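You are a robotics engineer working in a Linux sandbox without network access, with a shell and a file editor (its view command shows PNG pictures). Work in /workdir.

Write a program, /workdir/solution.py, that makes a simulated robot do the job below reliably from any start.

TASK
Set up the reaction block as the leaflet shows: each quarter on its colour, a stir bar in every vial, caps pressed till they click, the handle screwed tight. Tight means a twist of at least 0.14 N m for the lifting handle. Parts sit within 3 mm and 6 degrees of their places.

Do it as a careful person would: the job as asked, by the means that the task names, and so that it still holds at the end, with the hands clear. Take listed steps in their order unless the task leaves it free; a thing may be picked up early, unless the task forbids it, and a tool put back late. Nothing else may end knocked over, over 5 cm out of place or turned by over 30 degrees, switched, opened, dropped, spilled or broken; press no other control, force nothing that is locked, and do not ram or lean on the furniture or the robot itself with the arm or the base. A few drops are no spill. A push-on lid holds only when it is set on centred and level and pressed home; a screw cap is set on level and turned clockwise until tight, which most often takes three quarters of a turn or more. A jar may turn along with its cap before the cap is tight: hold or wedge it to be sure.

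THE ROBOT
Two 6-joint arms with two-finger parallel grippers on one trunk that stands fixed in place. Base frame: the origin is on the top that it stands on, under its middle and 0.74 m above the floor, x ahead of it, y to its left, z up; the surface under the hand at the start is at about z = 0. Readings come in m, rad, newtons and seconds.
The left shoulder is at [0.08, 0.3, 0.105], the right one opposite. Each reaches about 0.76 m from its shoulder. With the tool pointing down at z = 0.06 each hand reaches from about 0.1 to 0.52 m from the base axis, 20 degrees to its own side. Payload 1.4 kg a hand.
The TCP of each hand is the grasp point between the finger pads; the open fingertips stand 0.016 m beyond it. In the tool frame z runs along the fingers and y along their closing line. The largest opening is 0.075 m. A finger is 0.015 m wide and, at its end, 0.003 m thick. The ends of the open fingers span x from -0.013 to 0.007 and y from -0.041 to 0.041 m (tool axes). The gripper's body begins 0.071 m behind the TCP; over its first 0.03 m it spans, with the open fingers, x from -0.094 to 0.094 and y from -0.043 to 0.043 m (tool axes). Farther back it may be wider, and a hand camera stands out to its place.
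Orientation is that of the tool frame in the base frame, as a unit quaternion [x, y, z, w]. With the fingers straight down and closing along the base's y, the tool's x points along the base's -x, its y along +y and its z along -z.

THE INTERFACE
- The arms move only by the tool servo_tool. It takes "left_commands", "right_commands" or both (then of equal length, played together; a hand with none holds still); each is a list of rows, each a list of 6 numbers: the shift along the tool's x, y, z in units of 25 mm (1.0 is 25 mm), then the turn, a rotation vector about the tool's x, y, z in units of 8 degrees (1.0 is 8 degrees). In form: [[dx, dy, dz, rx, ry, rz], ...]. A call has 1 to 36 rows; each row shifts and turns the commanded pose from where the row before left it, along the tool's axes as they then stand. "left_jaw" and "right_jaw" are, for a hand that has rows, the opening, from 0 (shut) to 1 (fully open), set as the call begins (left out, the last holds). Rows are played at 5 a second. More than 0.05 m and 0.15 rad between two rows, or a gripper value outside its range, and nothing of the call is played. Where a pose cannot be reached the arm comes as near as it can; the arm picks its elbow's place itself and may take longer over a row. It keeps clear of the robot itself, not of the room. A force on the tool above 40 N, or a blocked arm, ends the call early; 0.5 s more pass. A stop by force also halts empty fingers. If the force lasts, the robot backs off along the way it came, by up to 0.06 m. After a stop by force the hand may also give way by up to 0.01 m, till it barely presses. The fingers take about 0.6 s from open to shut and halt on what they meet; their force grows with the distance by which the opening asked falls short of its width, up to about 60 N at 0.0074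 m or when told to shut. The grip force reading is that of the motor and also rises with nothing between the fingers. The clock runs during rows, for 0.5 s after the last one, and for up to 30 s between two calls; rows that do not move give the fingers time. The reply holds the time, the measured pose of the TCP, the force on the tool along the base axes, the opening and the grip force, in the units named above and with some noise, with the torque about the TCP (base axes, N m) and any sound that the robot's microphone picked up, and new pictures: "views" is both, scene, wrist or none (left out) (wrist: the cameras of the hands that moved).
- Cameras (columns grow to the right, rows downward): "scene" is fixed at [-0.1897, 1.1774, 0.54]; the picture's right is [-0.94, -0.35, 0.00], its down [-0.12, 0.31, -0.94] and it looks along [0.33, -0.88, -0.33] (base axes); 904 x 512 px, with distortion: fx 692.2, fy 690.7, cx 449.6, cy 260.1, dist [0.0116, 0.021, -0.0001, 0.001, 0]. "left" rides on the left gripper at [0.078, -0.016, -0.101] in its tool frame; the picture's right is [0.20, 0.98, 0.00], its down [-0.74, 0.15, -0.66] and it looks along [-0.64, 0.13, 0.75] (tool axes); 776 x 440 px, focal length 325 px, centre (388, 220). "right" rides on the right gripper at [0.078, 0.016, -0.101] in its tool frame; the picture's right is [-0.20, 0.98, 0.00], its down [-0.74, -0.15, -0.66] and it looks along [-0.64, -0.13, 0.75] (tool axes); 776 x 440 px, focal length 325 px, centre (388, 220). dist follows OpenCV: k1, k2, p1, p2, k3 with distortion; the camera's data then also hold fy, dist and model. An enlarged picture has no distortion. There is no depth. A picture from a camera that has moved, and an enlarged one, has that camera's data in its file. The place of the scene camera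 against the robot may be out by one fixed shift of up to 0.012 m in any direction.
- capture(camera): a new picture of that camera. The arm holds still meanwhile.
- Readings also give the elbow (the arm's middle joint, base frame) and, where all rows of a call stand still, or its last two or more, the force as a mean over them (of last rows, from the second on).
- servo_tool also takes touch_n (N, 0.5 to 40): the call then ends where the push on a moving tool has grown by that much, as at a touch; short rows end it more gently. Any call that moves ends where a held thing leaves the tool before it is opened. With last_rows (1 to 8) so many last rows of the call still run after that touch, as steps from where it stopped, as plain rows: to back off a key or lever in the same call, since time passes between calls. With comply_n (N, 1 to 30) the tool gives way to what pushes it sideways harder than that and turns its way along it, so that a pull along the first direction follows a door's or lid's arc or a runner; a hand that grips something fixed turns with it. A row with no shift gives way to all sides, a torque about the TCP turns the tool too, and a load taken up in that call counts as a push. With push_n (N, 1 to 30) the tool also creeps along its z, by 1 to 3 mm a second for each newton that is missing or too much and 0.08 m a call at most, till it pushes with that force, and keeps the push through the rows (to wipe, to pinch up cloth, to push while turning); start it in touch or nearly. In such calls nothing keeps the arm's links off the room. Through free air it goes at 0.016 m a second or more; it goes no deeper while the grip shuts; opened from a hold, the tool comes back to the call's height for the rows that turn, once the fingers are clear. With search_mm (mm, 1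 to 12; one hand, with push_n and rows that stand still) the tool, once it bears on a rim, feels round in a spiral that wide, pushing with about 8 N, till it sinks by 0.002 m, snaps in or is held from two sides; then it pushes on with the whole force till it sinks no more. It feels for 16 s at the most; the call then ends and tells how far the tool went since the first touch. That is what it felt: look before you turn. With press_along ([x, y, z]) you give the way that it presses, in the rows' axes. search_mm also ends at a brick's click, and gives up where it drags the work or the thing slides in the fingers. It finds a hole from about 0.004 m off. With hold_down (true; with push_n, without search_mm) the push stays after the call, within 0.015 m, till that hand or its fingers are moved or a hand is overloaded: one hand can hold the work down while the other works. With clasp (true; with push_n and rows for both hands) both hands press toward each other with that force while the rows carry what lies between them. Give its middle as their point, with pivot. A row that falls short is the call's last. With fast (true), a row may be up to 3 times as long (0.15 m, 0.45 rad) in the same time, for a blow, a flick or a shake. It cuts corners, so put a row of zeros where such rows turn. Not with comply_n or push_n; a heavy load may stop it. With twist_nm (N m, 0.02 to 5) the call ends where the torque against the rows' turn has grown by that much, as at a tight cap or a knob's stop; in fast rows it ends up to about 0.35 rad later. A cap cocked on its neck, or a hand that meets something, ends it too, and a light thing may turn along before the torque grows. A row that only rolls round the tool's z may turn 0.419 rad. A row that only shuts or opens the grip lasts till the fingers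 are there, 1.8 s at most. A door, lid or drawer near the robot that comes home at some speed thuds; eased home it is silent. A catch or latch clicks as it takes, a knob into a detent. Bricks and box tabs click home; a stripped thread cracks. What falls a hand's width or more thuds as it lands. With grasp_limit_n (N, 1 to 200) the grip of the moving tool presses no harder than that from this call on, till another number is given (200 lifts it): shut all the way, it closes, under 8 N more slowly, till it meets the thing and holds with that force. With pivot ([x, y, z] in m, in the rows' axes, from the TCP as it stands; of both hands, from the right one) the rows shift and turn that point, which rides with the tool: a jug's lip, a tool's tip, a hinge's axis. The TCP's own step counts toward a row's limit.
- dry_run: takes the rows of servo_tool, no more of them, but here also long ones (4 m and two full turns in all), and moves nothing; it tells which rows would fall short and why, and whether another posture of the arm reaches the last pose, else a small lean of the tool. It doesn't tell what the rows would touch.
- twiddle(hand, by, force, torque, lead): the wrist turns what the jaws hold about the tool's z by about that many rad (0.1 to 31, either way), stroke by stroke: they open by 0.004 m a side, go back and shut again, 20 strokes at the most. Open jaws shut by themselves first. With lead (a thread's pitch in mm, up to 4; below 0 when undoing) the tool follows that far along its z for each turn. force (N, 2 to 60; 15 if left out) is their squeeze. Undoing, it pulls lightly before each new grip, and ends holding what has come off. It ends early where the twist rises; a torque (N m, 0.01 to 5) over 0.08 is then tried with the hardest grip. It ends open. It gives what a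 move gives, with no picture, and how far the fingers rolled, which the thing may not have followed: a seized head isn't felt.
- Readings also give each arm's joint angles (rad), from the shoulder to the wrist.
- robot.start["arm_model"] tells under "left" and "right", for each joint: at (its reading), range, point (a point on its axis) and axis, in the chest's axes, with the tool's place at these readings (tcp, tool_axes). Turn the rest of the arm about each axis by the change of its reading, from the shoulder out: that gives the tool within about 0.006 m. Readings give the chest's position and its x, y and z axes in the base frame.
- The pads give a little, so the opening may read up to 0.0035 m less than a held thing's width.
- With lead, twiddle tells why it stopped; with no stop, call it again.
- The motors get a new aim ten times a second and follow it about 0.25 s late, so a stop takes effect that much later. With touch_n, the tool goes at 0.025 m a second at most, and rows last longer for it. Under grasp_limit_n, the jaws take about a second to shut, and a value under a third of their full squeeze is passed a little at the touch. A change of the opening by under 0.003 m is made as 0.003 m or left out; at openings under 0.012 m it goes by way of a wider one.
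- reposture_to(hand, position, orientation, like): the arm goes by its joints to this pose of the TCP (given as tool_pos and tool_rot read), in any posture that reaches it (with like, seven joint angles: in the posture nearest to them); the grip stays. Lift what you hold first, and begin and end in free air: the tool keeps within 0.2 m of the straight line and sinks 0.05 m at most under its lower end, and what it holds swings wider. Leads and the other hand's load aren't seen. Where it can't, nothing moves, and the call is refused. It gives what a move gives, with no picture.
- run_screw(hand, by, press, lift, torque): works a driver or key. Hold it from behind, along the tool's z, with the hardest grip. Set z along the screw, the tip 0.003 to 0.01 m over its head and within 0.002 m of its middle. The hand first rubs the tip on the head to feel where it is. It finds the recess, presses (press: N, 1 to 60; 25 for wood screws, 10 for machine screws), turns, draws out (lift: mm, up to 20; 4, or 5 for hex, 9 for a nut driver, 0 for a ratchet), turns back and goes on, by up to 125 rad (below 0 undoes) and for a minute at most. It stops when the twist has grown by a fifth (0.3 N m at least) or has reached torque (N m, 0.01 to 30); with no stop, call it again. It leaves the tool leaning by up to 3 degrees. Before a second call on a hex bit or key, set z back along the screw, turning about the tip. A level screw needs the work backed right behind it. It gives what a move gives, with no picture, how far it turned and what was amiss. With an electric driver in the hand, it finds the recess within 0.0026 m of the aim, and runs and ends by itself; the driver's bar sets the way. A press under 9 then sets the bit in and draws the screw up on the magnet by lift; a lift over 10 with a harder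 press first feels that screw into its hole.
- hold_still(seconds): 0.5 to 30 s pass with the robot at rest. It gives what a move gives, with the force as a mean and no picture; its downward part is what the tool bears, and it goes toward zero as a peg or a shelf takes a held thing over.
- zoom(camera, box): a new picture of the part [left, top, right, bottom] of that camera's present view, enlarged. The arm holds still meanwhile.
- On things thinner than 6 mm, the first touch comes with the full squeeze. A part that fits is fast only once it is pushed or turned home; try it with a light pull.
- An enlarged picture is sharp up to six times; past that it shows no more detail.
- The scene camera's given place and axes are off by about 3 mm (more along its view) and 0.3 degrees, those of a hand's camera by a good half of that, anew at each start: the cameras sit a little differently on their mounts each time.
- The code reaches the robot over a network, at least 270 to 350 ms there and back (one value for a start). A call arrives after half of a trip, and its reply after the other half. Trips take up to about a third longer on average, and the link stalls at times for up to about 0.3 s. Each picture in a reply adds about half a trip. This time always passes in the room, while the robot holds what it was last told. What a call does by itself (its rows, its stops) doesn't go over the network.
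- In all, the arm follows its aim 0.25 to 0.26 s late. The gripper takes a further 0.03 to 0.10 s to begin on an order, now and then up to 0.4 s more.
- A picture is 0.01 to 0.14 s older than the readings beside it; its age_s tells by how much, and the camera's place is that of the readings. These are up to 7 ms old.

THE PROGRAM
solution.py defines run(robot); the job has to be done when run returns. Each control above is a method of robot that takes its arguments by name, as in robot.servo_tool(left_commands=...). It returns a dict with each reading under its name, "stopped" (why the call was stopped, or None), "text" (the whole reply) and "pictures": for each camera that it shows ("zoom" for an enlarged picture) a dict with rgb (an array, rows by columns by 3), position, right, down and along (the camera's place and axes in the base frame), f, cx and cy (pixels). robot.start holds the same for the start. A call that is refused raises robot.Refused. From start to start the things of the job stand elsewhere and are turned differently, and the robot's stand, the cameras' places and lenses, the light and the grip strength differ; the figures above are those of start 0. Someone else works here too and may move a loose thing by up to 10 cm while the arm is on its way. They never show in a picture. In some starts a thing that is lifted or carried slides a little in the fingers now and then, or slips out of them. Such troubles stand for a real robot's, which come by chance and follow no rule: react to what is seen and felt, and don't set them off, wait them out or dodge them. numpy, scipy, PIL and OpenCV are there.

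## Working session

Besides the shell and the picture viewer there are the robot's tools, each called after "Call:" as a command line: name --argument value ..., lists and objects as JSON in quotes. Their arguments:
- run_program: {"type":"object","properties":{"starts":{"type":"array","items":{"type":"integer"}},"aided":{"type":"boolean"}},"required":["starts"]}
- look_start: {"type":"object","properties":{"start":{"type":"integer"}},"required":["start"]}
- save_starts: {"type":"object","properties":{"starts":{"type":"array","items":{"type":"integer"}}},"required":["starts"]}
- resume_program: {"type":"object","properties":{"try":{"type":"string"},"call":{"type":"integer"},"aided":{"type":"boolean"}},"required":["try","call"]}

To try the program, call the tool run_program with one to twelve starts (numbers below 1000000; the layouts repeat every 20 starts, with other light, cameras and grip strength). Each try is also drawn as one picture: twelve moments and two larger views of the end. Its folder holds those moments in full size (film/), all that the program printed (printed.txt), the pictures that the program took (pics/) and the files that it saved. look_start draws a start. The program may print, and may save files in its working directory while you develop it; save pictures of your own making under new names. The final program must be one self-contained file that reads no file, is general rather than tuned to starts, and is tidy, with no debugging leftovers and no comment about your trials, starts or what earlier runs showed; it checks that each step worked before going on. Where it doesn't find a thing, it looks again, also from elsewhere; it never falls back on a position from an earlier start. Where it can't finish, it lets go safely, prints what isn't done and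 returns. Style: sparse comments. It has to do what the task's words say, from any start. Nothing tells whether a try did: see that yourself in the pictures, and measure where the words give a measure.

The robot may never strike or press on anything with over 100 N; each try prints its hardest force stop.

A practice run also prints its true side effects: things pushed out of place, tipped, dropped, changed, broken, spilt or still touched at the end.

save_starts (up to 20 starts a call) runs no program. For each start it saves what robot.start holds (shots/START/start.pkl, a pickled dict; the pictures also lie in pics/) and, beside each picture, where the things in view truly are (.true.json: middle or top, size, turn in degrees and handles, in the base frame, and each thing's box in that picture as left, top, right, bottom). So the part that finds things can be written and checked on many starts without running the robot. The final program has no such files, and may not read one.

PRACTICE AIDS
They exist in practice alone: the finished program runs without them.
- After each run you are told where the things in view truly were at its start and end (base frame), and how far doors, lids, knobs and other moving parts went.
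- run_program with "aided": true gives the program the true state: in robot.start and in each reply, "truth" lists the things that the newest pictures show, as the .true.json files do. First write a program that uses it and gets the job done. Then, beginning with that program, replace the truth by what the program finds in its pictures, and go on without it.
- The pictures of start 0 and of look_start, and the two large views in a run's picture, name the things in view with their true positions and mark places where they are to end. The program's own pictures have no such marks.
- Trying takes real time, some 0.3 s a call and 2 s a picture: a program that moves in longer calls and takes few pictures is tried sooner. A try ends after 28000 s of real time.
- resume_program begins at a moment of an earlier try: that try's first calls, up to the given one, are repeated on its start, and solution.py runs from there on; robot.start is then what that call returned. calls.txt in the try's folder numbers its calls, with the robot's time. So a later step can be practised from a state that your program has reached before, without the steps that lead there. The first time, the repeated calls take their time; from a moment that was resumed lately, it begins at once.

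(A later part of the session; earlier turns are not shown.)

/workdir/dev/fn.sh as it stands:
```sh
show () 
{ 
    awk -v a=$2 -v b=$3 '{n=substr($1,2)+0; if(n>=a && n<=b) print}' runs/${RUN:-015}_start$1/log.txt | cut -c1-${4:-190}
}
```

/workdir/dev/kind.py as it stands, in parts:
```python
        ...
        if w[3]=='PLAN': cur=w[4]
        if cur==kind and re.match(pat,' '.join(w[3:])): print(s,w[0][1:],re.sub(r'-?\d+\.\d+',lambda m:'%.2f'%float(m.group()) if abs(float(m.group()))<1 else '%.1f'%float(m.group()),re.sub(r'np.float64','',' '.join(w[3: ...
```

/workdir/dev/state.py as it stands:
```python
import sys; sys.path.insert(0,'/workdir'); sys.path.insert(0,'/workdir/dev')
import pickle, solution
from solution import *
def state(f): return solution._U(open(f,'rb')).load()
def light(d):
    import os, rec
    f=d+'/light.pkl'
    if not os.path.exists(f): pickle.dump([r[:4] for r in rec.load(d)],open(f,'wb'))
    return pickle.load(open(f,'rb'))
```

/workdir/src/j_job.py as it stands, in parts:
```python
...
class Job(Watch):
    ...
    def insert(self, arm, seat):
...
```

Call:
run_program --starts '[20,21,23,25,32,33,34,35,36,37,38,39]'

```text
start 20: the program ran to its end; ended at 1148 s after 541 calls; force stops 0; side effects: none; picture: runs/016_start20/film.png
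truly, at the start (base frame, m): round stirrer middle [0.219, 0.023, 0.059], turned -89.0 degrees; insulating ring middle [0.378, 0.38, 0.019], turned 174.0 degrees; red quarter block middle [0.366, 0.207, 0.023], turned -11.0 degrees; glass vial middle [0.391, -0.124, 0.037], turned -117.0 degrees; short stir bar middle [0.185, -0.135, 0.018], turned -90.0 degrees; yellow quarter block middle [0.186, 0.416, 0.023], turned -96.0 degrees; glass vial middle [0.199, -0.431, 0.031], turned -9.0 degrees; green quarter block middle [0.19, 0.19, 0.023], turned -90.0 degrees; glass vial middle [0.291, -0.43, 0.031], turned 143.0 degrees; blue quarter block middle [0.243, 0.304, 0.023], turned -95.0 degrees; glass vial middle [0.232, -0.351, 0.037], turned -89.0 degrees; temperature probe middle [0.264, 0.159, 0.056], turned -90.0 degrees; vial cap middle [0.224, -0.166, 0.012], turned 123.0 degrees; vial cap middle [0.135, -0.245, 0.011], turned -152.0 degrees; vial cap middle [0.297, -0.257, 0.012], turned -103.0 degrees; lifting handle middle [0.265, 0.23, 0.043], turned -90.0 degrees
truly, at the end (base frame, m): round stirrer middle [0.219, 0.023, 0.059], turned -89.0 degrees; insulating ring middle [0.241, 0.023, 0.08], turned 106.0 degrees; red quarter block middle [0.274, -0.008, 0.089], turned -88.0 degrees; glass vial middle [0.268, 0.048, 0.108], turned 118.0 degrees; yellow quarter block middle [0.272, 0.054, 0.089], turned 1.0 degrees; glass vial middle [0.215, 0.049, 0.108], turned -42.0 degrees; green quarter block middle [0.21, 0.055, 0.089], turned 90.0 degrees; glass vial middle [0.216, -0.004, 0.108], turned -142.0 degrees; blue quarter block middle [0.21, -0.009, 0.089], turned -180.0 degrees; short stir bar middle [0.183, -0.328, 0.01], turned -129.0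 degrees; temperature probe middle [0.264, 0.159, 0.056], turned -90.0 degrees; vial cap middle [0.224, -0.166, 0.012], turned 123.0 degrees; vial cap middle [0.297, -0.257, 0.012], turned -103.0 degrees; lifting handle middle [0.242, 0.023, 0.143], turned -77.0 degrees; red coupling middle [0.15, -0.488, 0.014], turned -126.0 degrees; blue coupling middle [0.15, 0.528, 0.014], turned 51.0 degrees
Stopped because a part is out of reach. Not done: stir bars, caps, temperature probe.

start 21: the program ran to its end; ended at 1329 s after 638 calls; force stops 0; side effects: none; picture: runs/016_start21/film.png
truly, at the start (base frame, m): round stirrer middle [0.326, 0.12, 0.059], turned -90.0 degrees; insulating ring middle [0.418, 0.448, 0.02], turned -90.0 degrees; red quarter block middle [0.46, 0.307, 0.023], turned 116.0 degrees; glass vial middle [0.419, -0.029, 0.037], turned -57.0 degrees; yellow quarter block middle [0.252, 0.521, 0.023], turned 159.0 degrees; glass vial middle [0.245, -0.225, 0.037], turned 119.0 degrees; green quarter block middle [0.225, 0.25, 0.021], turned -170.0 degrees; glass vial middle [0.199, -0.128, 0.013], turned -86.0 degrees; blue quarter block middle [0.251, 0.374, 0.023], turned 15.0 degrees; glass vial middle [0.489, -0.195, 0.037], turned 44.0 degrees; short stir bar middle [0.285, -0.245, 0.018], turned -90.0 degrees; temperature probe middle [0.364, 0.26, 0.056], turned -90.0 degrees; vial cap middle [0.348, -0.001, 0.012], turned 7.0 degrees; vial cap middle [0.354, -0.303, 0.009], turned -133.0 degrees; vial cap middle [0.29, -0.293, 0.011], turned -73.0 degrees; vial cap middle [0.421, -0.245, 0.012], turned 130.0 degrees
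truly, at the end (base frame, m): round stirrer middle [0.325, 0.12, 0.059], turned -90.0 degrees; insulating ring middle [0.348, 0.121, 0.08], turned -140.0 degrees; red quarter block middle [0.379, 0.089, 0.089], turned -90.0 degrees; glass vial middle [0.375, 0.147, 0.108], turned -161.0 degrees; yellow quarter block middle [0.38, 0.152, 0.089], turned 0.0 degrees; glass vial middle [0.321, 0.147, 0.108], turned 151.0 degrees; green quarter block middle [0.316, 0.152, 0.089], turned 90.0 degrees; glass vial middle [0.32, 0.094, 0.108], turned 80.0 degrees; short stir bar middle [0.375, 0.146, 0.084], turned -170.0 degrees; blue quarter block middle [0.316, 0.088, 0.089], turned 180.0 degrees; glass vial middle [0.374, 0.095, 0.108], turned -143.0 degrees; temperature probe middle [0.358, 0.07, 0.127], turned -85.0 degrees; vial cap middle [0.375, 0.147, 0.137], turned -118.0 degrees; vial cap middle [0.32, 0.094, 0.137], turned -60.0 degrees; vial cap middle [0.374, 0.095, 0.137], turned 109.0 degrees; vial cap middle [0.321, 0.147, 0.137], turned 165.0 degrees

start 23: the program ran to its end; ended at 990 s after 429 calls; force stops 0; side effects: none; picture: runs/016_start23/film.png
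truly, at the start (base frame, m): round stirrer middle [0.267, 0.069, 0.059], turned -91.0 degrees; insulating ring middle [0.38, 0.422, 0.02], turned -23.0 degrees; red quarter block middle [0.4, 0.25, 0.023], turned -90.0 degrees; glass vial middle [0.144, -0.072, 0.013], turned 95.0 degrees; yellow quarter block middle [0.235, 0.43, 0.023], turned -90.0 degrees; glass vial middle [0.281, -0.324, 0.037], turned 167.0 degrees; green quarter block middle [0.24, 0.24, 0.023], turned -90.0 degrees; glass vial middle [0.429, -0.375, 0.013], turned 1.0 degrees; blue quarter block middle [0.235, 0.335, 0.023], turned -90.0 degrees; temperature probe middle [0.314, 0.209, 0.056], turned -90.0 degrees; vial cap middle [0.267, -0.275, 0.012], turned 78.0 degrees; vial cap middle [0.433, -0.199, 0.012], turned -128.0 degrees; vial cap middle [0.215, -0.341, 0.01], turned -133.0 degrees; lifting handle middle [0.315, 0.28, 0.043], turned -90.0 degrees; block board middle [0.32, 0.33, 0.018], turned -90.0 degrees; vial board middle [0.318, -0.186, 0.007], turned -91.0 degrees
truly, at the end (base frame, m): round stirrer middle [0.267, 0.069, 0.059], turned -91.0 degrees; insulating ring middle [0.29, 0.068, 0.08], turned -91.0 degrees; glass vial middle [0.045, -0.051, 0.013], turned -165.0 degrees; glass vial middle [0.264, 0.095, 0.108], turned 83.0 degrees; green quarter block middle [0.258, 0.1, 0.089], turned 90.0 degrees; glass vial middle [0.264, 0.044, 0.108], turned 178.0 degrees; blue quarter block middle [0.259, 0.038, 0.089], turned 179.0 degrees; temperature probe middle [0.314, 0.209, 0.056], turned -90.0 degrees; vial cap middle [0.347, -0.073, 0.012], turned 50.0 degrees; vial cap middle [0.267, -0.275, 0.012], turned 78.0 degrees; vial cap middle [0.433, -0.199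, 0.012], turned -128.0 degrees; vial cap middle [0.215, -0.341, 0.01], turned -133.0 degrees; red coupling middle [0.204, -0.438, 0.014], turned -120.0 degrees; blue coupling middle [0.2, -0.485, 0.014], turned -133.0 degrees; yellow coupling middle [0.2, -0.532, 0.014], turned -97.0 degrees; blue coupling middle [0.2, 0.578, 0.014], turned 51.0 degrees
Stopped because a part was not found. Not done: vials, stir bars, caps, temperature probe.

start 25: the program ran to its end; ended at 1326 s after 654 calls; force stops 0; side effects: none; picture: runs/016_start25/film.png
truly, at the start (base frame, m): round stirrer middle [0.326, 0.02, 0.059], turned -90.0 degrees; insulating ring middle [0.492, 0.364, 0.02], turned 111.0 degrees; red quarter block middle [0.448, 0.209, 0.023], turned -89.0 degrees; glass vial middle [0.541, -0.236, 0.013], turned 99.0 degrees; yellow quarter block middle [0.249, 0.412, 0.023], turned -168.0 degrees; glass vial middle [0.341, -0.275, 0.037], turned -146.0 degrees; short stir bar middle [0.285, -0.205, 0.018], turned -90.0 degrees; green quarter block middle [0.246, 0.185, 0.023], turned -137.0 degrees; glass vial middle [0.386, -0.432, 0.031], turned -1.0 degrees; short stir bar middle [0.285, -0.275, 0.018], turned -90.0 degrees; blue quarter block middle [0.256, 0.308, 0.023], turned 34.0 degrees; glass vial middle [0.253, -0.288, 0.037], turned 102.0 degrees; short stir bar middle [0.285, -0.345, 0.018], turned -90.0 degrees; temperature probe middle [0.363, 0.167, 0.056], turned -89.0 degrees; vial cap middle [0.357, -0.093, 0.012], turned 83.0 degrees; vial cap middle [0.245, -0.2, 0.012], turned 96.0 degrees
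truly, at the end (base frame, m): round stirrer middle [0.325, 0.02, 0.059], turned -90.0 degrees; insulating ring middle [0.348, 0.021, 0.08], turned 65.0 degrees; red quarter block middle [0.379, -0.011, 0.089], turned -91.0 degrees; glass vial middle [0.321, -0.007, 0.108], turned 71.0 degrees; short stir bar middle [0.374, 0.043, 0.084], turned 175.0 degrees; yellow quarter block middle [0.379, 0.051, 0.089], turned 0.0 degrees; glass vial middle [0.321, 0.046, 0.108], turned -90.0 degrees; short stir bar middle [0.325, 0.047, 0.084], turned -86.0 degrees; green quarter block middle [0.316, 0.052, 0.089], turned 90.0 degrees; glass vial middle [0.374, -0.006, 0.108], turned 55.0 degrees; short stir bar middle [0.32, -0.006, 0.084], turned -49.0 degrees; blue quarter block middle [0.316, -0.012, 0.089], turned -180.0 degrees; glass vial middle [0.374, 0.045, 0.108], turned 71.0 degrees; short stir bar middle [0.374, -0.005, 0.084], turned -172.0 degrees; temperature probe middle [0.358, -0.033, 0.127], turned -103.0 degrees; vial cap middle [0.321, -0.007, 0.137], turned 39.0 degrees

start 32: the program ran to its end; ended at 1629 s after 784 calls; force stops 0; side effects: none; picture: runs/016_start32/film.png
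truly, at the start (base frame, m): round stirrer middle [0.334, 0.069, 0.059], turned -96.0 degrees; insulating ring middle [0.456, 0.433, 0.02], turned -53.0 degrees; red quarter block middle [0.45, 0.25, 0.023], turned -90.0 degrees; glass vial middle [0.414, -0.09, 0.037], turned -114.0 degrees; short stir bar middle [0.285, -0.085, 0.018], turned -90.0 degrees; yellow quarter block middle [0.27, 0.48, 0.023], turned 109.0 degrees; glass vial middle [0.542, -0.25, 0.013], turned 96.0 degrees; short stir bar middle [0.285, -0.155, 0.018], turned -90.0 degrees; green quarter block middle [0.29, 0.24, 0.023], turned -90.0 degrees; glass vial middle [0.384, -0.381, 0.031], turned 143.0 degrees; short stir bar middle [0.285, -0.225, 0.018], turned -90.0 degrees; glass vial middle [0.444, -0.263, 0.037], turned -171.0 degrees; short stir bar middle [0.285, -0.295, 0.018], turned -90.0 degrees; temperature probe middle [0.364, 0.209, 0.056], turned -90.0 degrees; vial cap middle [0.322, -0.072, 0.012], turned 169.0 degrees; vial cap middle [0.481, -0.181, 0.012], turned 134.0 degrees
truly, at the end (base frame, m): round stirrer middle [0.334, 0.069, 0.059], turned -96.0 degrees; insulating ring middle [0.357, 0.068, 0.08], turned -108.0 degrees; red quarter block middle [0.384, 0.033, 0.089], turned -96.0 degrees; glass vial middle [0.384, 0.09, 0.108], turned 147.0 degrees; yellow quarter block middle [0.39, 0.095, 0.089], turned -6.0 degrees; glass vial middle [0.326, 0.043, 0.108], turned 174.0 degrees; green quarter block middle [0.327, 0.102, 0.089], turned 84.0 degrees; glass vial middle [0.379, 0.039, 0.108], turned -19.0 degrees; blue quarter block middle [0.321, 0.038, 0.089], turned 175.0 degrees; glass vial middle [0.332, 0.097, 0.108], turned -110.0 degrees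; temperature probe middle [0.359, 0.017, 0.127], turned -81.0 degrees; vial cap middle [0.384, 0.09, 0.137], turned 57.0 degrees; vial cap middle [0.379, 0.039, 0.137], turned -136.0 degrees; vial cap middle [0.326, 0.043, 0.137], turned -26.0 degrees; vial cap middle [0.332, 0.097, 0.137], turned -138.0 degrees; lifting handle middle [0.356, 0.067, 0.143], turned 121.0 degrees

start 33: the program ran to its end; ended at 1205 s after 575 calls; force stops 0; side effects: none; picture: runs/016_start33/film.png
truly, at the start (base frame, m): round stirrer middle [0.308, 0.122, 0.059], turned -94.0 degrees; insulating ring middle [0.425, 0.499, 0.02], turned -92.0 degrees; red quarter block middle [0.46, 0.366, 0.023], turned -15.0 degrees; glass vial middle [0.455, -0.035, 0.037], turned -90.0 degrees; yellow quarter block middle [0.275, 0.52, 0.023], turned -165.0 degrees; glass vial middle [0.374, -0.232, 0.037], turned -62.0 degrees; green quarter block middle [0.301, 0.288, 0.023], turned -88.0 degrees; glass vial middle [0.361, -0.326, 0.031], turned -175.0 degrees; blue quarter block middle [0.294, 0.383, 0.023], turned -88.0 degrees; glass vial middle [0.499, -0.28, 0.037], turned 63.0 degrees; temperature probe middle [0.376, 0.26, 0.056], turned -88.0 degrees; vial cap middle [0.235, -0.208, 0.011], turned -102.0 degrees; vial cap middle [0.417, -0.33, 0.006], turned 16.0 degrees; vial cap middle [0.397, -0.116, 0.012], turned 71.0 degrees; lifting handle middle [0.357, 0.36, 0.043], turned 42.0 degrees; block board middle [0.379, 0.381, 0.018], turned -88.0 degrees
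truly, at the end (base frame, m): round stirrer middle [0.258, 0.126, 0.059], turned -94.0 degrees; insulating ring middle [0.279, 0.125, 0.08], turned -157.0 degrees; red quarter block middle [0.308, 0.09, 0.089], turned -94.0 degrees; glass vial middle [0.308, 0.149, 0.108], turned -82.0 degrees; short stir bar middle [0.254, 0.154, 0.084], turned -154.0 degrees; yellow quarter block middle [0.313, 0.154, 0.089], turned -4.0 degrees; glass vial middle [0.256, 0.154, 0.108], turned -36.0 degrees; short stir bar middle [0.311, 0.145, 0.084], turned -160.0 degrees; green quarter block middle [0.251, 0.159, 0.089], turned 86.0 degrees; glass vial middle [0.304, 0.096, 0.108], turned -135.0 degrees; short stir bar middle [0.249, 0.097, 0.084], turned -36.0 degrees; blue quarter block middle [0.246, 0.096, 0.089], turned 176.0 degrees; glass vial middle [0.252, 0.101, 0.108], turned 104.0 degrees; short stir bar middle [0.304, 0.094, 0.084], turned 10.0 degrees; temperature probe middle [0.287, 0.072, 0.127], turned -87.0 degrees; vial cap middle [0.308, 0.149, 0.137], turned 12.0 degrees

start 34: the program ran to its end; ended at 1241 s after 578 calls; force stops 0; side effects: none; picture: runs/016_start34/film.png
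truly, at the start (base frame, m): round stirrer middle [0.365, 0.026, 0.059], turned 83.0 degrees; insulating ring middle [0.442, 0.422, 0.019], turned 69.0 degrees; red quarter block middle [0.45, 0.2, 0.023], turned -90.0 degrees; glass vial middle [0.426, -0.122, 0.037], turned 176.0 degrees; short stir bar middle [0.285, -0.135, 0.018], turned -90.0 degrees; yellow quarter block middle [0.274, 0.421, 0.023], turned -59.0 degrees; glass vial middle [0.33, -0.213, 0.037], turned 98.0 degrees; short stir bar middle [0.285, -0.205, 0.018], turned -90.0 degrees; green quarter block middle [0.29, 0.19, 0.023], turned -90.0 degrees; glass vial middle [0.409, -0.34, 0.037], turned -22.0 degrees; short stir bar middle [0.285, -0.275, 0.018], turned -90.0 degrees; blue quarter block middle [0.285, 0.285, 0.023], turned -90.0 degrees; glass vial middle [0.259, -0.419, 0.031], turned 83.0 degrees; short stir bar middle [0.285, -0.345, 0.018], turned -90.0 degrees; temperature probe middle [0.364, 0.159, 0.056], turned -90.0 degrees; vial cap middle [0.371, -0.104, 0.012], turned -80.0 degrees
truly, at the end (base frame, m): round stirrer middle [0.365, 0.026, 0.059], turned 83.0 degrees; insulating ring middle [0.343, 0.029, 0.08], turned 3.0 degrees; red quarter block middle [0.316, 0.064, 0.089], turned 83.0 degrees; glass vial middle [0.321, 0.059, 0.108], turned 166.0 degrees; short stir bar middle [0.373, 0.052, 0.084], turned 173.0 degrees; yellow quarter block middle [0.308, 0.001, 0.089], turned 173.0 degrees; glass vial middle [0.372, 0.051, 0.108], turned 56.0 degrees; short stir bar middle [0.369, 0.004, 0.084], turned 135.0 degrees; green quarter block middle [0.37, -0.006, 0.089], turned -97.0 degrees; glass vial middle [0.315, 0.006, 0.108], turned 26.0 degrees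; short stir bar middle [0.314, 0.006, 0.084], turned -51.0 degrees; blue quarter block middle [0.378, 0.056, 0.089], turned -7.0 degrees; glass vial middle [0.366, 0.001, 0.108], turned -41.0 degrees; short stir bar middle [0.321, 0.058, 0.084], turned 91.0 degrees; temperature probe middle [0.341, 0.08, 0.127], turned -103.0 degrees; vial cap middle [0.321, 0.059, 0.137], turned -157.0 degrees

start 35: the program ran to its end; ended at 1595 s after 776 calls; force stops 0; side effects: none; picture: runs/016_start35/film.png
truly, at the start (base frame, m): round stirrer middle [0.198, 0.019, 0.059], turned -84.0 degrees; insulating ring middle [0.333, 0.361, 0.02], turned -81.0 degrees; red quarter block middle [0.357, 0.2, 0.023], turned -179.0 degrees; glass vial middle [0.442, -0.308, 0.013], turned -82.0 degrees; yellow quarter block middle [0.19, 0.454, 0.02], turned 33.0 degrees; glass vial middle [0.312, -0.187, 0.037], turned -8.0 degrees; short stir bar middle [0.185, -0.205, 0.018], turned -90.0 degrees; green quarter block middle [0.148, 0.177, 0.023], turned 126.0 degrees; glass vial middle [0.399, -0.238, 0.037], turned -128.0 degrees; short stir bar middle [0.185, -0.275, 0.018], turned -90.0 degrees; blue quarter block middle [0.185, 0.285, 0.023], turned -90.0 degrees; glass vial middle [0.396, -0.425, 0.031], turned -95.0 degrees; short stir bar middle [0.185, -0.345, 0.018], turned -90.0 degrees; temperature probe middle [0.264, 0.159, 0.056], turned -90.0 degrees; vial cap middle [0.27, -0.135, 0.012], turned -90.0 degrees; vial cap middle [0.288, -0.434, 0.006], turned -122.0 degrees
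truly, at the end (base frame, m): round stirrer middle [0.198, 0.019, 0.059], turned -84.0 degrees; insulating ring middle [0.221, 0.022, 0.08], turned -154.0 degrees; red quarter block middle [0.255, -0.007, 0.089], turned -84.0 degrees; glass vial middle [0.249, -0.002, 0.108], turned -151.0 degrees; short stir bar middle [0.246, -0.003, 0.084], turned 56.0 degrees; yellow quarter block middle [0.248, 0.056, 0.089], turned 6.0 degrees; glass vial middle [0.244, 0.05, 0.108], turned -67.0 degrees; short stir bar middle [0.196, -0.012, 0.084], turned -34.0 degrees; green quarter block middle [0.186, 0.05, 0.089], turned 96.0 degrees; glass vial middle [0.192, 0.046, 0.108], turned -127.0 degrees; short stir bar middle [0.244, 0.05, 0.084], turned 161.0 degrees; blue quarter block middle [0.192, -0.013, 0.089], turned -174.0 degrees; glass vial middle [0.196, -0.008, 0.108], turned -25.0 degrees; short stir bar middle [0.196, 0.045, 0.084], turned 108.0 degrees; temperature probe middle [0.235, -0.028, 0.127], turned -78.0 degrees; vial cap middle [0.192, 0.046, 0.137], turned -83.0 degrees

start 36: the program ran to its end; ended at 1324 s after 626 calls; force stops 0; side effects: none; picture: runs/016_start36/film.png
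truly, at the start (base frame, m): round stirrer middle [0.308, 0.114, 0.059], turned -88.0 degrees; insulating ring middle [0.493, 0.494, 0.018], turned 54.0 degrees; red quarter block middle [0.451, 0.326, 0.023], turned -44.0 degrees; glass vial middle [0.192, -0.237, 0.013], turned -91.0 degrees; short stir bar middle [0.285, -0.035, 0.018], turned -90.0 degrees; yellow quarter block middle [0.229, 0.492, 0.021], turned 138.0 degrees; glass vial middle [0.308, -0.325, 0.013], turned 6.0 degrees; short stir bar middle [0.285, -0.105, 0.018], turned -90.0 degrees; green quarter block middle [0.29, 0.29, 0.023], turned -90.0 degrees; glass vial middle [0.345, -0.095, 0.037], turned -178.0 degrees; short stir bar middle [0.285, -0.175, 0.018], turned -90.0 degrees; blue quarter block middle [0.285, 0.385, 0.023], turned -90.0 degrees; glass vial middle [0.449, -0.324, 0.031], turned -127.0 degrees; short stir bar middle [0.285, -0.245, 0.018], turned -90.0 degrees; temperature probe middle [0.364, 0.259, 0.056], turned -90.0 degrees; vial cap middle [0.352, -0.007, 0.012], turned 159.0 degrees
truly, at the end (base frame, m): round stirrer middle [0.308, 0.114, 0.059], turned -88.0 degrees; insulating ring middle [0.331, 0.115, 0.08], turned 4.0 degrees; red quarter block middle [0.363, 0.084, 0.089], turned -88.0 degrees; glass vial middle [0.306, 0.088, 0.108], turned 44.0 degrees; short stir bar middle [0.307, 0.136, 0.084], turned -133.0 degrees; yellow quarter block middle [0.361, 0.147, 0.089], turned 2.0 degrees; glass vial middle [0.357, 0.089, 0.108], turned 92.0 degrees; short stir bar middle [0.307, 0.089, 0.084], turned -41.0 degrees; green quarter block middle [0.298, 0.144, 0.089], turned 92.0 degrees; glass vial middle [0.357, 0.141, 0.108], turned 88.0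 degrees; short stir bar middle [0.358, 0.14, 0.084], turned -174.0 degrees; blue quarter block middle [0.301, 0.082, 0.089], turned -179.0 degrees; glass vial middle [0.304, 0.139, 0.108], turned 156.0 degrees; short stir bar middle [0.357, 0.09, 0.084], turned 8.0 degrees; temperature probe middle [0.342, 0.063, 0.127], turned -84.0 degrees; vial cap middle [0.304, 0.139, 0.137], turned 44.0 degrees

start 37: the program ran to its end; ended at 1480 s after 716 calls; force stops 0; side effects: none; picture: runs/016_start37/film.png
truly, at the start (base frame, m): round stirrer middle [0.284, 0.011, 0.059], turned -88.0 degrees; insulating ring middle [0.415, 0.409, 0.019], turned -51.0 degrees; red quarter block middle [0.402, 0.245, 0.023], turned 127.0 degrees; glass vial middle [0.431, -0.118, 0.037], turned 121.0 degrees; yellow quarter block middle [0.203, 0.407, 0.023], turned 149.0 degrees; glass vial middle [0.401, -0.166, 0.037], turned 98.0 degrees; green quarter block middle [0.24, 0.19, 0.023], turned -90.0 degrees; glass vial middle [0.372, -0.212, 0.037], turned 118.0 degrees; short stir bar middle [0.235, -0.275, 0.018], turned -90.0 degrees; blue quarter block middle [0.235, 0.285, 0.023], turned -90.0 degrees; glass vial middle [0.364, -0.431, 0.013], turned -12.0 degrees; short stir bar middle [0.235, -0.345, 0.018], turned -90.0 degrees; temperature probe middle [0.314, 0.159, 0.056], turned -90.0 degrees; vial cap middle [0.293, -0.136, 0.012], turned -65.0 degrees; vial cap middle [0.23, -0.398, 0.01], turned 117.0 degrees; vial cap middle [0.292, -0.267, 0.012], turned 44.0 degrees
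truly, at the end (base frame, m): round stirrer middle [0.284, 0.011, 0.059], turned -88.0 degrees; insulating ring middle [0.307, 0.012, 0.08], turned -121.0 degrees; red quarter block middle [0.339, -0.019, 0.089], turned -89.0 degrees; glass vial middle [0.281, -0.016, 0.108], turned 134.0 degrees; short stir bar middle [0.331, 0.037, 0.084], turned 164.0 degrees; yellow quarter block middle [0.337, 0.044, 0.089], turned 2.0 degrees; glass vial middle [0.331, 0.038, 0.108], turned 24.0 degrees; short stir bar middle [0.338, -0.014, 0.084], turned -172.0 degrees; green quarter block middle [0.275, 0.042, 0.089], turned 92.0 degrees; glass vial middle [0.28, 0.037, 0.108], turned 2.0 degrees; short stir bar middle [0.279, -0.015, 0.084], turned 85.0 degrees; blue quarter block middle [0.275, -0.02, 0.089], turned -179.0 degrees; glass vial middle [0.335, -0.013, 0.108], turned 138.0 degrees; short stir bar middle [0.28, 0.038, 0.084], turned 93.0 degrees; temperature probe middle [0.318, -0.041, 0.127], turned -106.0 degrees; vial cap middle [0.28, 0.037, 0.137], turned -80.0 degrees

start 38: the program ran to its end; ended at 1220 s after 578 calls; force stops 0; side effects: none; picture: runs/016_start38/film.png
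truly, at the start (base frame, m): round stirrer middle [0.324, 0.163, 0.059], turned -91.0 degrees; insulating ring middle [0.468, 0.526, 0.019], turned 176.0 degrees; red quarter block middle [0.427, 0.377, 0.023], turned 18.0 degrees; glass vial middle [0.496, 0.047, 0.037], turned -66.0 degrees; short stir bar middle [0.285, 0.015, 0.018], turned -90.0 degrees; yellow quarter block middle [0.27, 0.575, 0.023], turned 30.0 degrees; glass vial middle [0.312, -0.28, 0.031], turned 62.0 degrees; short stir bar middle [0.285, -0.055, 0.018], turned -90.0 degrees; green quarter block middle [0.234, 0.302, 0.023], turned -145.0 degrees; blue quarter block middle [0.268, 0.424, 0.023], turned -88.0 degrees; glass vial middle [0.49, -0.192, 0.037], turned -3.0 degrees; temperature probe middle [0.35, 0.301, 0.056], turned -88.0 degrees; vial cap middle [0.37, 0.015, 0.012], turned -90.0 degrees; vial cap middle [0.506, -0.091, 0.01], turned -56.0 degrees; vial cap middle [0.247, -0.271, 0.006], turned -88.0 degrees; vial cap middle [0.483, -0.284, 0.006], turned 133.0 degrees
truly, at the end (base frame, m): round stirrer middle [0.324, 0.163, 0.059], turned -91.0 degrees; insulating ring middle [0.346, 0.161, 0.08], turned 124.0 degrees; red quarter block middle [0.378, 0.13, 0.089], turned -91.0 degrees; glass vial middle [0.373, 0.189, 0.108], turned 171.0 degrees; yellow quarter block middle [0.379, 0.194, 0.089], turned -1.0 degrees; glass vial middle [0.321, 0.136, 0.108], turned 116.0 degrees; green quarter block middle [0.317, 0.194, 0.089], turned 89.0 degrees; glass vial middle [0.322, 0.189, 0.108], turned 1.0 degrees; short stir bar middle [0.167, 0.051, 0.004], turned -119.0 degrees; blue quarter block middle [0.315, 0.131, 0.089], turned 179.0 degrees; glass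 vial middle [0.372, 0.136, 0.108], turned 178.0 degrees; temperature probe middle [0.35, 0.301, 0.056], turned -88.0 degrees; vial cap middle [0.37, 0.015, 0.012], turned -90.0 degrees; vial cap middle [0.506, -0.091, 0.01], turned -56.0 degrees; vial cap middle [0.247, -0.271, 0.006], turned -88.0 degrees; vial cap middle [0.483, -0.284, 0.006], turned 133.0 degrees
Stopped because the grip failed. Not done: stir bars, caps, temperature probe.

start 39: the program ran to its end; ended at 1066 s after 472 calls; force stops 1, the hardest at 46 N; side effects: none; picture: runs/016_start39/film.png
truly, at the start (base frame, m): round stirrer middle [0.219, -0.035, 0.059], turned -94.0 degrees; insulating ring middle [0.408, 0.335, 0.02], turned -102.0 degrees; red quarter block middle [0.4, 0.15, 0.023], turned -90.0 degrees; glass vial middle [0.498, -0.303, 0.013], turned 90.0 degrees; yellow quarter block middle [0.191, 0.347, 0.023], turned 62.0 degrees; glass vial middle [0.198, -0.282, 0.037], turned -88.0 degrees; green quarter block middle [0.197, 0.141, 0.023], turned 30.0 degrees; glass vial middle [0.353, -0.477, 0.031], turned -83.0 degrees; short stir bar middle [0.235, -0.325, 0.018], turned -90.0 degrees; blue quarter block middle [0.235, 0.235, 0.023], turned -90.0 degrees; glass vial middle [0.369, -0.201, 0.037], turned -39.0 degrees; short stir bar middle [0.235, -0.395, 0.018], turned -90.0 degrees; temperature probe middle [0.314, 0.109, 0.056], turned -90.0 degrees; vial cap middle [0.32, -0.185, 0.012], turned -90.0 degrees; vial cap middle [0.279, -0.271, 0.012], turned 3.0 degrees; vial cap middle [0.186, -0.333, 0.011], turned 52.0 degrees
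truly, at the end (base frame, m): round stirrer middle [0.244, -0.071, 0.059], turned -84.0 degrees; insulating ring middle [0.266, -0.068, 0.08], turned -162.0 degrees; red quarter block middle [0.333, -0.283, 0.022], turned 151.0 degrees; glass vial middle [0.32, -0.307, 0.027], turned 151.0 degrees; short stir bar middle [0.36, -0.419, 0.01], turned -167.0 degrees; yellow quarter block middle [0.294, -0.033, 0.089], turned 7.0 degrees; glass vial middle [0.175, -0.469, 0.016], turned 100.0 degrees; short stir bar middle [0.222, -0.299, 0.01], turned -154.0 degrees; green quarter block middle [0.162, -0.344, 0.017], turned -122.0 degrees; glass vial middle [0.343, -0.357, 0.019], turned 18.0 degrees; short stir bar middle [0.103, -0.358, 0.004], turned 80.0 degrees; blue quarter block middle [0.235, -0.272, 0.022], turned -168.0 degrees; glass vial middle [0.242, -0.316, 0.024], turned 0.0 degrees; short stir bar middle [0.23, -0.029, 0.076], turned 162.0 degrees; temperature probe middle [0.314, 0.109, 0.056], turned -90.0 degrees; vial cap middle [0.334, -0.22, 0.012], turned -89.0 degrees
Stopped because there is no place to put a part down. Not done: stir bars, caps, temperature probe.
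```

```bash
cd /workdir; sed -i 's/RUN:-015/RUN:-016/' dev/fn.sh; for s in 20 21 23 25 32 33 34 35 36 37 38 39; do echo "== $s"; grep -E "TROUBLE|LOST|STOPPED|HEARD (thud|[^s])|Hopeless:|Error" runs/016_start$s/log.txt | cut -c1-130 | sed -E 's/ cpu[0-9]+//' | head -24; done
```

```text
== 20
[263 639] STOPPED stopped in row 22 (left hand): the torque grew by the amount asked; the commanded pose is now the measured
[267 648] STOPPED stopped in row 3 (left hand): the torque grew by the amount asked; the commanded pose is now the measured 
[457 1010] TROUBLE the grip failed
[460 1012] TROUBLE a part was not where it had been
[502 1092] TROUBLE the grip failed
[510 1103] TROUBLE the grip failed
[520 1117] TROUBLE the grip failed
[528 1129] TROUBLE the grip failed
[537 1141] TROUBLE the grip failed
[539 1142] TROUBLE a part had shifted
<run_path>.Hopeless: a part is out of reach
== 21
[134 284] STOPPED stopped in row 5 (left hand): the held thing left the tool; the commanded pose is now the measured one
[134 284] LOST Quarter [325.011 468.997  77.803]
[150 317] STOPPED stopped in row 6 (left hand): the held thing left the tool; the commanded pose is now the measured one
[150 317] LOST Quarter [345.31  423.654  88.136]
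[281 666] STOPPED stopped in row 25 (left hand): the torque grew by the amount asked; the commanded pose is now the measured
[285 675] STOPPED stopped in row 3 (left hand): the torque grew by the amount asked; the commanded pose is now the measured 
[519 1127] TROUBLE the part slid in the fingers
== 23
[246 601] STOPPED stopped in row 21 (left hand): the torque grew by the amount asked; the commanded pose is now the measured
[250 610] STOPPED stopped in row 3 (left hand): the torque grew by the amount asked; the commanded pose is now the measured 
[351 830] STOPPED stopped in row 6 (right hand): the held thing left the tool; the commanded pose is now the measured one
[351 830] LOST Vial [113.173 -23.819  52.565]
<run_path>.Hopeless: a part was not found
== 25
[277 653] STOPPED stopped in row 7 (left hand): the torque grew by the amount asked; the commanded pose is now the measured 
[281 660] STOPPED stopped in row 3 (left hand): the torque grew by the amount asked; the commanded pose is now the measured 
== 32
[159 318] STOPPED stopped in row 6 (left hand): the held thing left the tool; the commanded pose is now the measured one
[159 318] LOST Quarter [338.357 258.976 130.778]
[214 409] TROUBLE a part was not where it had been
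[360 842] STOPPED stopped in row 13 (left hand): the torque grew by the amount asked; the commanded pose is now the measured
[372 883] STOPPED stopped in row 6 (left hand): the torque grew by the amount asked; the commanded pose is now the measured 
[376 893] STOPPED stopped in row 10 (left hand): the torque grew by the amount asked; the commanded pose is now the measured
[581 1274] STOPPED out of reach: row 3 (row 3: the arm would meet the robot's body; short by 0.003 m and 0.017 rad)
[583 1276] STOPPED out of reach: row 1 (row 1: the arm would meet the robot's body; short by 0.013 m and 0.017 rad)
[584 1277] STOPPED out of reach: row 1 (row 1: the arm would meet the robot's body; short by 0.012 m and 0.017 rad)
[585 1278] STOPPED out of reach: row 1 (row 1: the arm would meet the robot's body; short by 0.013 m and 0.017 rad)
[586 1279] STOPPED out of reach: row 1 (row 1: the arm would meet the robot's body; short by 0.007 m and 0.017 rad)
[587 1280] STOPPED out of reach: row 1 (row 1: the arm would meet the robot's body; short by 0.01 m and 0.017 rad)
[589 1282] STOPPED out of reach: row 1 (row 1: the arm would meet the robot's body; short by 0.005 m and 0.035 rad)
[589 1282] TROUBLE the grip failed
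[590 1283] STOPPED out of reach: row 1 (row 1: the arm would meet the robot's body; short by 0.006 m and 0.035 rad)
== 33
[227 587] STOPPED stopped in row 25 (left hand): the torque grew by the amount asked; the commanded pose is now the measured
[231 596] STOPPED stopped in row 3 (left hand): the torque grew by the amount asked; the commanded pose is now the measured 
== 34
[241 614] STOPPED stopped in row 20 (left hand): the torque grew by the amount asked; the commanded pose is now the measured
[245 623] STOPPED stopped in row 3 (left hand): the torque grew by the amount asked; the commanded pose is now the measured 
== 35
[236 593] STOPPED stopped in row 27 (left hand): the torque grew by the amount asked; the commanded pose is now the measured
[240 602] STOPPED stopped in row 3 (left hand): the torque grew by the amount asked; the commanded pose is now the measured 
[394 899] TROUBLE a part had shifted
[399 913] TROUBLE a part had shifted
[492 1087] STOPPED stopped in row 4 (right hand): the held thing left the tool; the commanded pose is now the measured one
[615 1324] TROUBLE a part was not where it had been
[686 1446] TROUBLE the grip failed
== 36
[240 583] STOPPED stopped in row 26 (left hand): the torque grew by the amount asked; the commanded pose is now the measured
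[244 593] STOPPED stopped in row 3 (left hand): the torque grew by the amount asked; the commanded pose is now the measured 
[312 736] TROUBLE the grip failed
[319 750] TROUBLE the grip failed
== 37
[222 446] TROUBLE a part caught on its seat
[243 479] TROUBLE a part caught on its seat
[263 510] TROUBLE a part caught on its seat
[325 750] STOPPED stopped in row 7 (left hand): the torque grew by the amount asked; the commanded pose is now the measured 
[329 756] STOPPED stopped in row 3 (left hand): the torque grew by the amount asked; the commanded pose is now the measured 
[425 942] TROUBLE the grip failed
[432 957] TROUBLE the grip failed
[595 1276] TROUBLE the grip failed
== 38
[139 298] TROUBLE the part slid in the fingers
[147 307] TROUBLE the part slid in the fingers
[165 333] TROUBLE a part was not where it had been
[246 604] STOPPED stopped in row 25 (left hand): the torque grew by the amount asked; the commanded pose is now the measured
[250 614] STOPPED stopped in row 3 (left hand): the torque grew by the amount asked; the commanded pose is now the measured 
[368 838] TROUBLE a part had shifted
[469 1018] TROUBLE the grip failed
[478 1036] TROUBLE the grip failed
[489 1060] TROUBLE the grip failed
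[520 1116] TROUBLE the grip failed
[529 1128] TROUBLE the grip failed
[536 1137] TROUBLE the grip failed
[538 1140] TROUBLE a part had shifted
[546 1152] TROUBLE the grip failed
[576 1214] TROUBLE the grip failed
<run_path>.Hopeless: the grip failed
== 39
[246 602] STOPPED stopped in row 9 (left hand): the torque grew by the amount asked; the commanded pose is now the measured 
[250 608] STOPPED stopped in row 3 (left hand): the torque grew by the amount asked; the commanded pose is now the measured 
[417 936] STOPPED stopped in row 12 (right hand): the force on the tool passed its limit at 46 N (the readings are from afte
[417 936] TROUBLE the arm fell short
[422 943] TROUBLE a part was not where it had been
[423 946] TROUBLE the arm fell short
[434 962] TROUBLE the grip failed
[435 965] TROUBLE the arm fell short
[453 1001] TROUBLE the holder was not where it had been
[458 1019] TROUBLE the holder was not where it had been
[463 1038] TROUBLE the holder was not where it had been
[468 1055] TROUBLE the holder was not where it had been
[468 1055] TROUBLE a part did not go in
[468 1055] TROUBLE there is no place to put a part down
[468 1055] TROUBLE there is no place to put a part down
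[468 1055] TROUBLE there is no place to put a part down
[468 1055] TROUBLE there is no place to put a part down
[468 1055] TROUBLE there is no place to put a part down
[468 1055] TROUBLE there is no place to put a part down
<run_path>.Hopeless: there is no place to put a part down
[469 1059] HEARD thud
```

View /workdir/runs/016_start39/film.png

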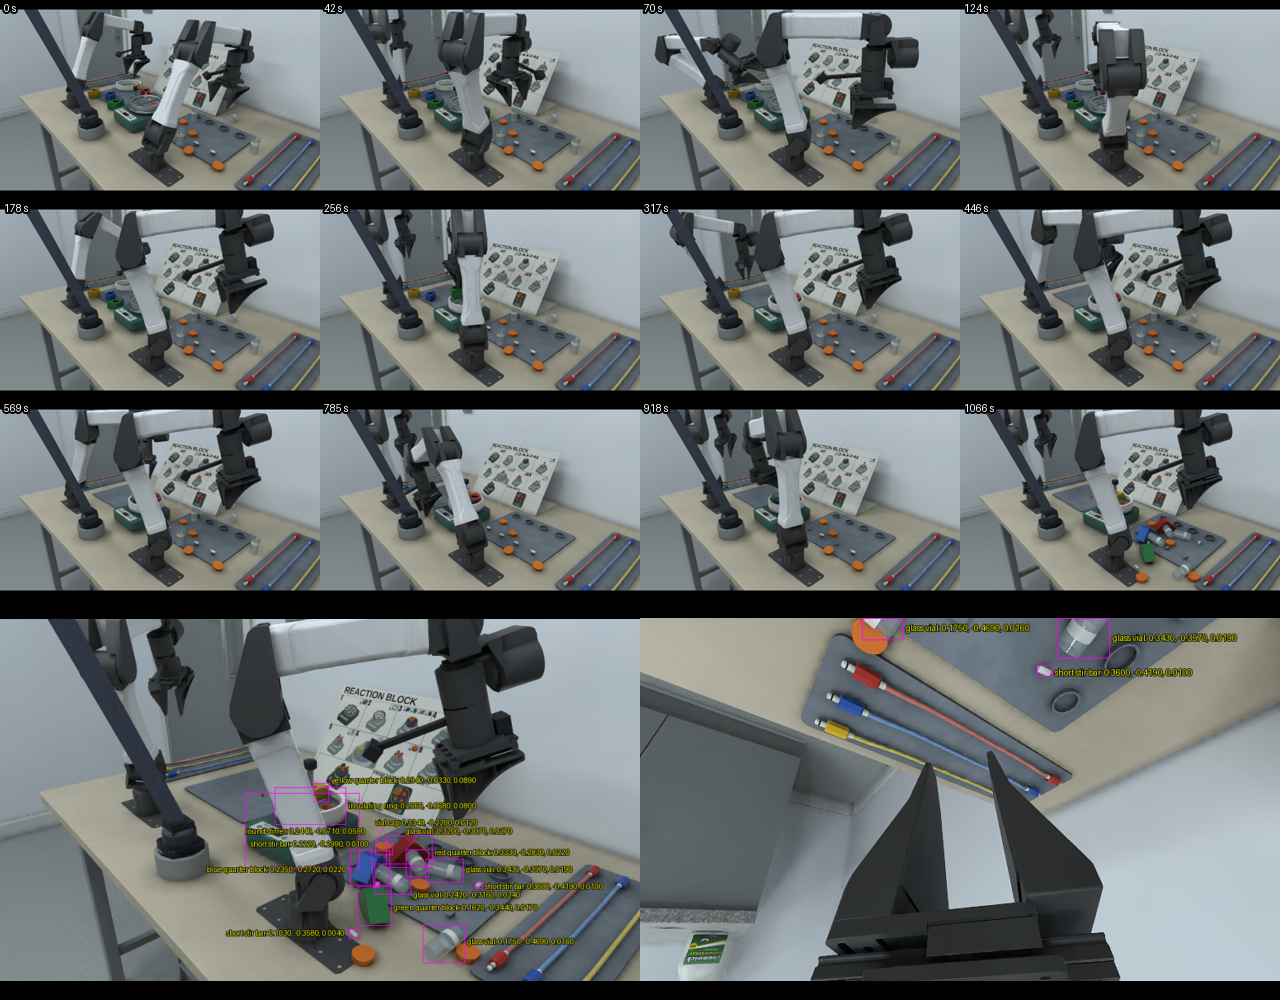

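```bash
cd /workdir; source dev/fn.sh; show 39 392 436 175 | sed 's/np.float64//g'; python3 - <<'E'
import sys;sys.path.insert(0,'/workdir/dev')
from state import *
np.set_printoptions(precision=3,suppress=True,linewidth=200)
L=light('/workdir/runs/016_start39')
for r in L[410:424]:
    if r[1]=='servo_tool':
        h='left' if 'left_commands' in r[2] else 'right';x=r[3]
        print(r[0],h,len(r[2][h+'_commands']),x[h+'_tool_pos'],x[h+'_joint angles'],x[h+'_force'],(x['stopped'] or '')[:200])
    else: print(r[0],r[1])
E
```

```text
[393 884 cpu76] align 0.7949 562 cam [ 0.797  0.316  0.952  0.073  0.121 -4.309]
[393 884 cpu76] floor points 286 4.4611
[393 884 cpu76] bar 0.5085 None
[393 884 cpu77] PLAN Bar label 1.3006 right [ 223.29  -327.445   16.372] tilt 15.0  [214.404  -9.138 148.421]
[395 890 cpu77] inspect Bar 0.4872 [ -2.126  -1.342  -1.827   2.175  -1.429 -77.545] TR [nan nan nan] tilt -1/0
[397 892 cpu77] inspect Bar 0.6618 [-0.678  0.864  1.37  12.444 -1.067 33.465] TR [nan nan nan] tilt -1/1
[399 896 cpu77] at grasp [-0.894 -0.16  -0.546] [-0.894 -0.16  -0.546] [ 0.4   2.    2.5  -0.04  0.04 -0.05]
[400 898 cpu77] gap 0.0171 0.018
[403 908 cpu78] align 0.7756 693 cam [-3.864  1.152 -1.794 -1.336 -2.689  3.535]
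[403 908 cpu78] held 0 0 [0. 0. 0. 0. 0. 0.] TR [nan nan nan] tilt -1/6
[406 912 cpu79] align 0.7098 386 cam [ 1.523 -0.432  0.253 -0.589 -1.906 -2.738]
[406 912 cpu79] held 0 0 [0. 0. 0. 0. 0. 0.] TR [nan nan nan] tilt -1/0
[406 912 cpu79] line up 0 [ 2.107 -1.132  0.142] [0.105 0.078 0.397]
[408 914 cpu79] align 0.7196 356 cam [ 0.411  0.006  0.391  0.852  0.181 -0.865]
[408 914 cpu79] held 0 0 [0. 0. 0. 0. 0. 0.] TR [nan nan nan] tilt -1/0
[408 914 cpu79] line up 1 [ 1.263 -1.15  -0.121] [0.127 0.058 0.121]
[411 918 cpu79] bar over [ 0.102  0.331 -0.839]
[416 932 cpu80] align 0.8236 485 cam [ 0.583 -0.109  3.034  3.542 -2.331 -1.688]
[416 932 cpu80] floor points 293 0.9908
[416 932 cpu80] bar 0.4979 None
[416 932 cpu80] PLAN Bar label 1.0625 right [ 224.824 -256.426   15.948] tilt 15.0  [210.511 -62.27  148.449]
[417 936 cpu81] STOPPED stopped in row 12 (right hand): the force on the tool passed its limit at 46 N (the readings are from after the stop); the command
[417 936 cpu81] TROUBLE the arm fell short
[417 936 cpu81] PLAN Bar label 1.0843 right [ 221.016 -398.324   16.513] tilt 15.0  [210.511 -62.27  148.449]
[419 940 cpu81] inspect Bar 0.1362 [  9.794  13.899   0.466   1.042  -0.074 -23.769] TR [nan nan nan] tilt -1/0
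[422 943 cpu81] seek 0 (array([ 0.234, -0.435,  0.017]), (1.2898549157131434), (0.85)) None
[422 943 cpu81] TROUBLE a part was not where it had been
[422 943 cpu81] PLAN Bar label 1.1148 right [ 233.951 -434.917   16.993] tilt 15.0  [210.511 -62.27  148.449]
[423 946 cpu81] TROUBLE the arm fell short
[423 946 cpu82] PLAN Bar label 1.2211 right [ 233.951 -434.917   16.993] tilt 30.0  [210.511 -62.27  148.449]
[425 948 cpu82] inspect Bar 0.7949 [ -2.05    1.547   1.981  -2.407  -0.159 -63.362] TR [nan nan nan] tilt -1/1
[427 951 cpu82] inspect Bar 0.6216 [ 0.155 -0.095 -0.698  0.698  0.021  5.092] TR [nan nan nan] tilt -1/1
[432 959 cpu82] at grasp [ 6.863 -9.514  2.815] [ 6.863 -9.514  2.815] [-0.9  -1.8   2.8   0.07  0.04  0.08]
[434 962 cpu82] TROUBLE the grip failed
[434 962 cpu82] PLAN Bar label 1.9625 right [ 224.824 -256.426   15.948] tilt 15.0  [210.511 -62.27  148.449]
[435 965 cpu82] TROUBLE the arm fell short
[435 965 cpu82] PLAN Bar label 1.9978 right [ 232.057 -433.465   18.275] tilt 15.0  [210.511 -62.27  148.449]
410 right 2 [0.2116, 0.0034, 0.174] [1.37, 0.073, 0.0, 1.642, 1.302, 1.857, -1.794] [1.7, -1.7, -0.8] 
411 right 2 [0.2129, 0.0026, 0.1688] [1.365, 0.072, 0.0, 1.663, 1.283, 1.855, -1.794] [-0.8, -0.1, 0.9] 
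412 right 1 [0.213, 0.0024, 0.1687] [1.365, 0.072, 0.0, 1.663, 1.285, 1.855, -1.792] [-1.6, -0.4, 0.5] 
413 right 6 [0.2001, 0.0031, 0.2048] [1.405, 0.096, 0.0, 1.489, 1.45, 1.855, -1.751] [0.5, -3.5, -3.2] 
414 right 36 [0.2386, -0.0299, 0.1899] [0.688, 0.101, 0.0, 1.555, 1.389, 1.239, 1.403] [-2.2, -0.9, 0.5] 
415 right 1 [0.2386, -0.0297, 0.1869] [0.688, 0.117, 0.0, 1.55, 1.398, 1.237, 1.403] [-1.5, -2.0, 2.3] 
416 zoom
417 right 14 [0.2529, -0.12, 0.1948] [0.326, -0.068, 0.0, 1.752, 1.356, 1.049, 0.742] [0.9, 1.9, 5.0] stopped in row 12 (right hand): the force on the tool passed its limit at 46 N (the readings are from after the stop); the commanded pose is now the measured one
418 right 11 [0.2759, -0.3509, 0.0856] [-0.222, 0.117, 0.0, 1.892, 1.271, 1.546, -0.14] [1.7, 6.5, 4.0] 
419 zoom
420 capture
421 right 8 [0.1787, -0.4041, 0.174] [-0.463, -0.49, 0.0, 1.997, 1.422, 1.649, -0.654] [2.2, 0.8, 1.5] 
422 capture
423 right 7 [0.2514, -0.442, 0.125] [-0.419, -0.03, 0.0, 1.878, 1.271, 1.738, -0.586] [-5.3, 2.8, -3.1] 
```

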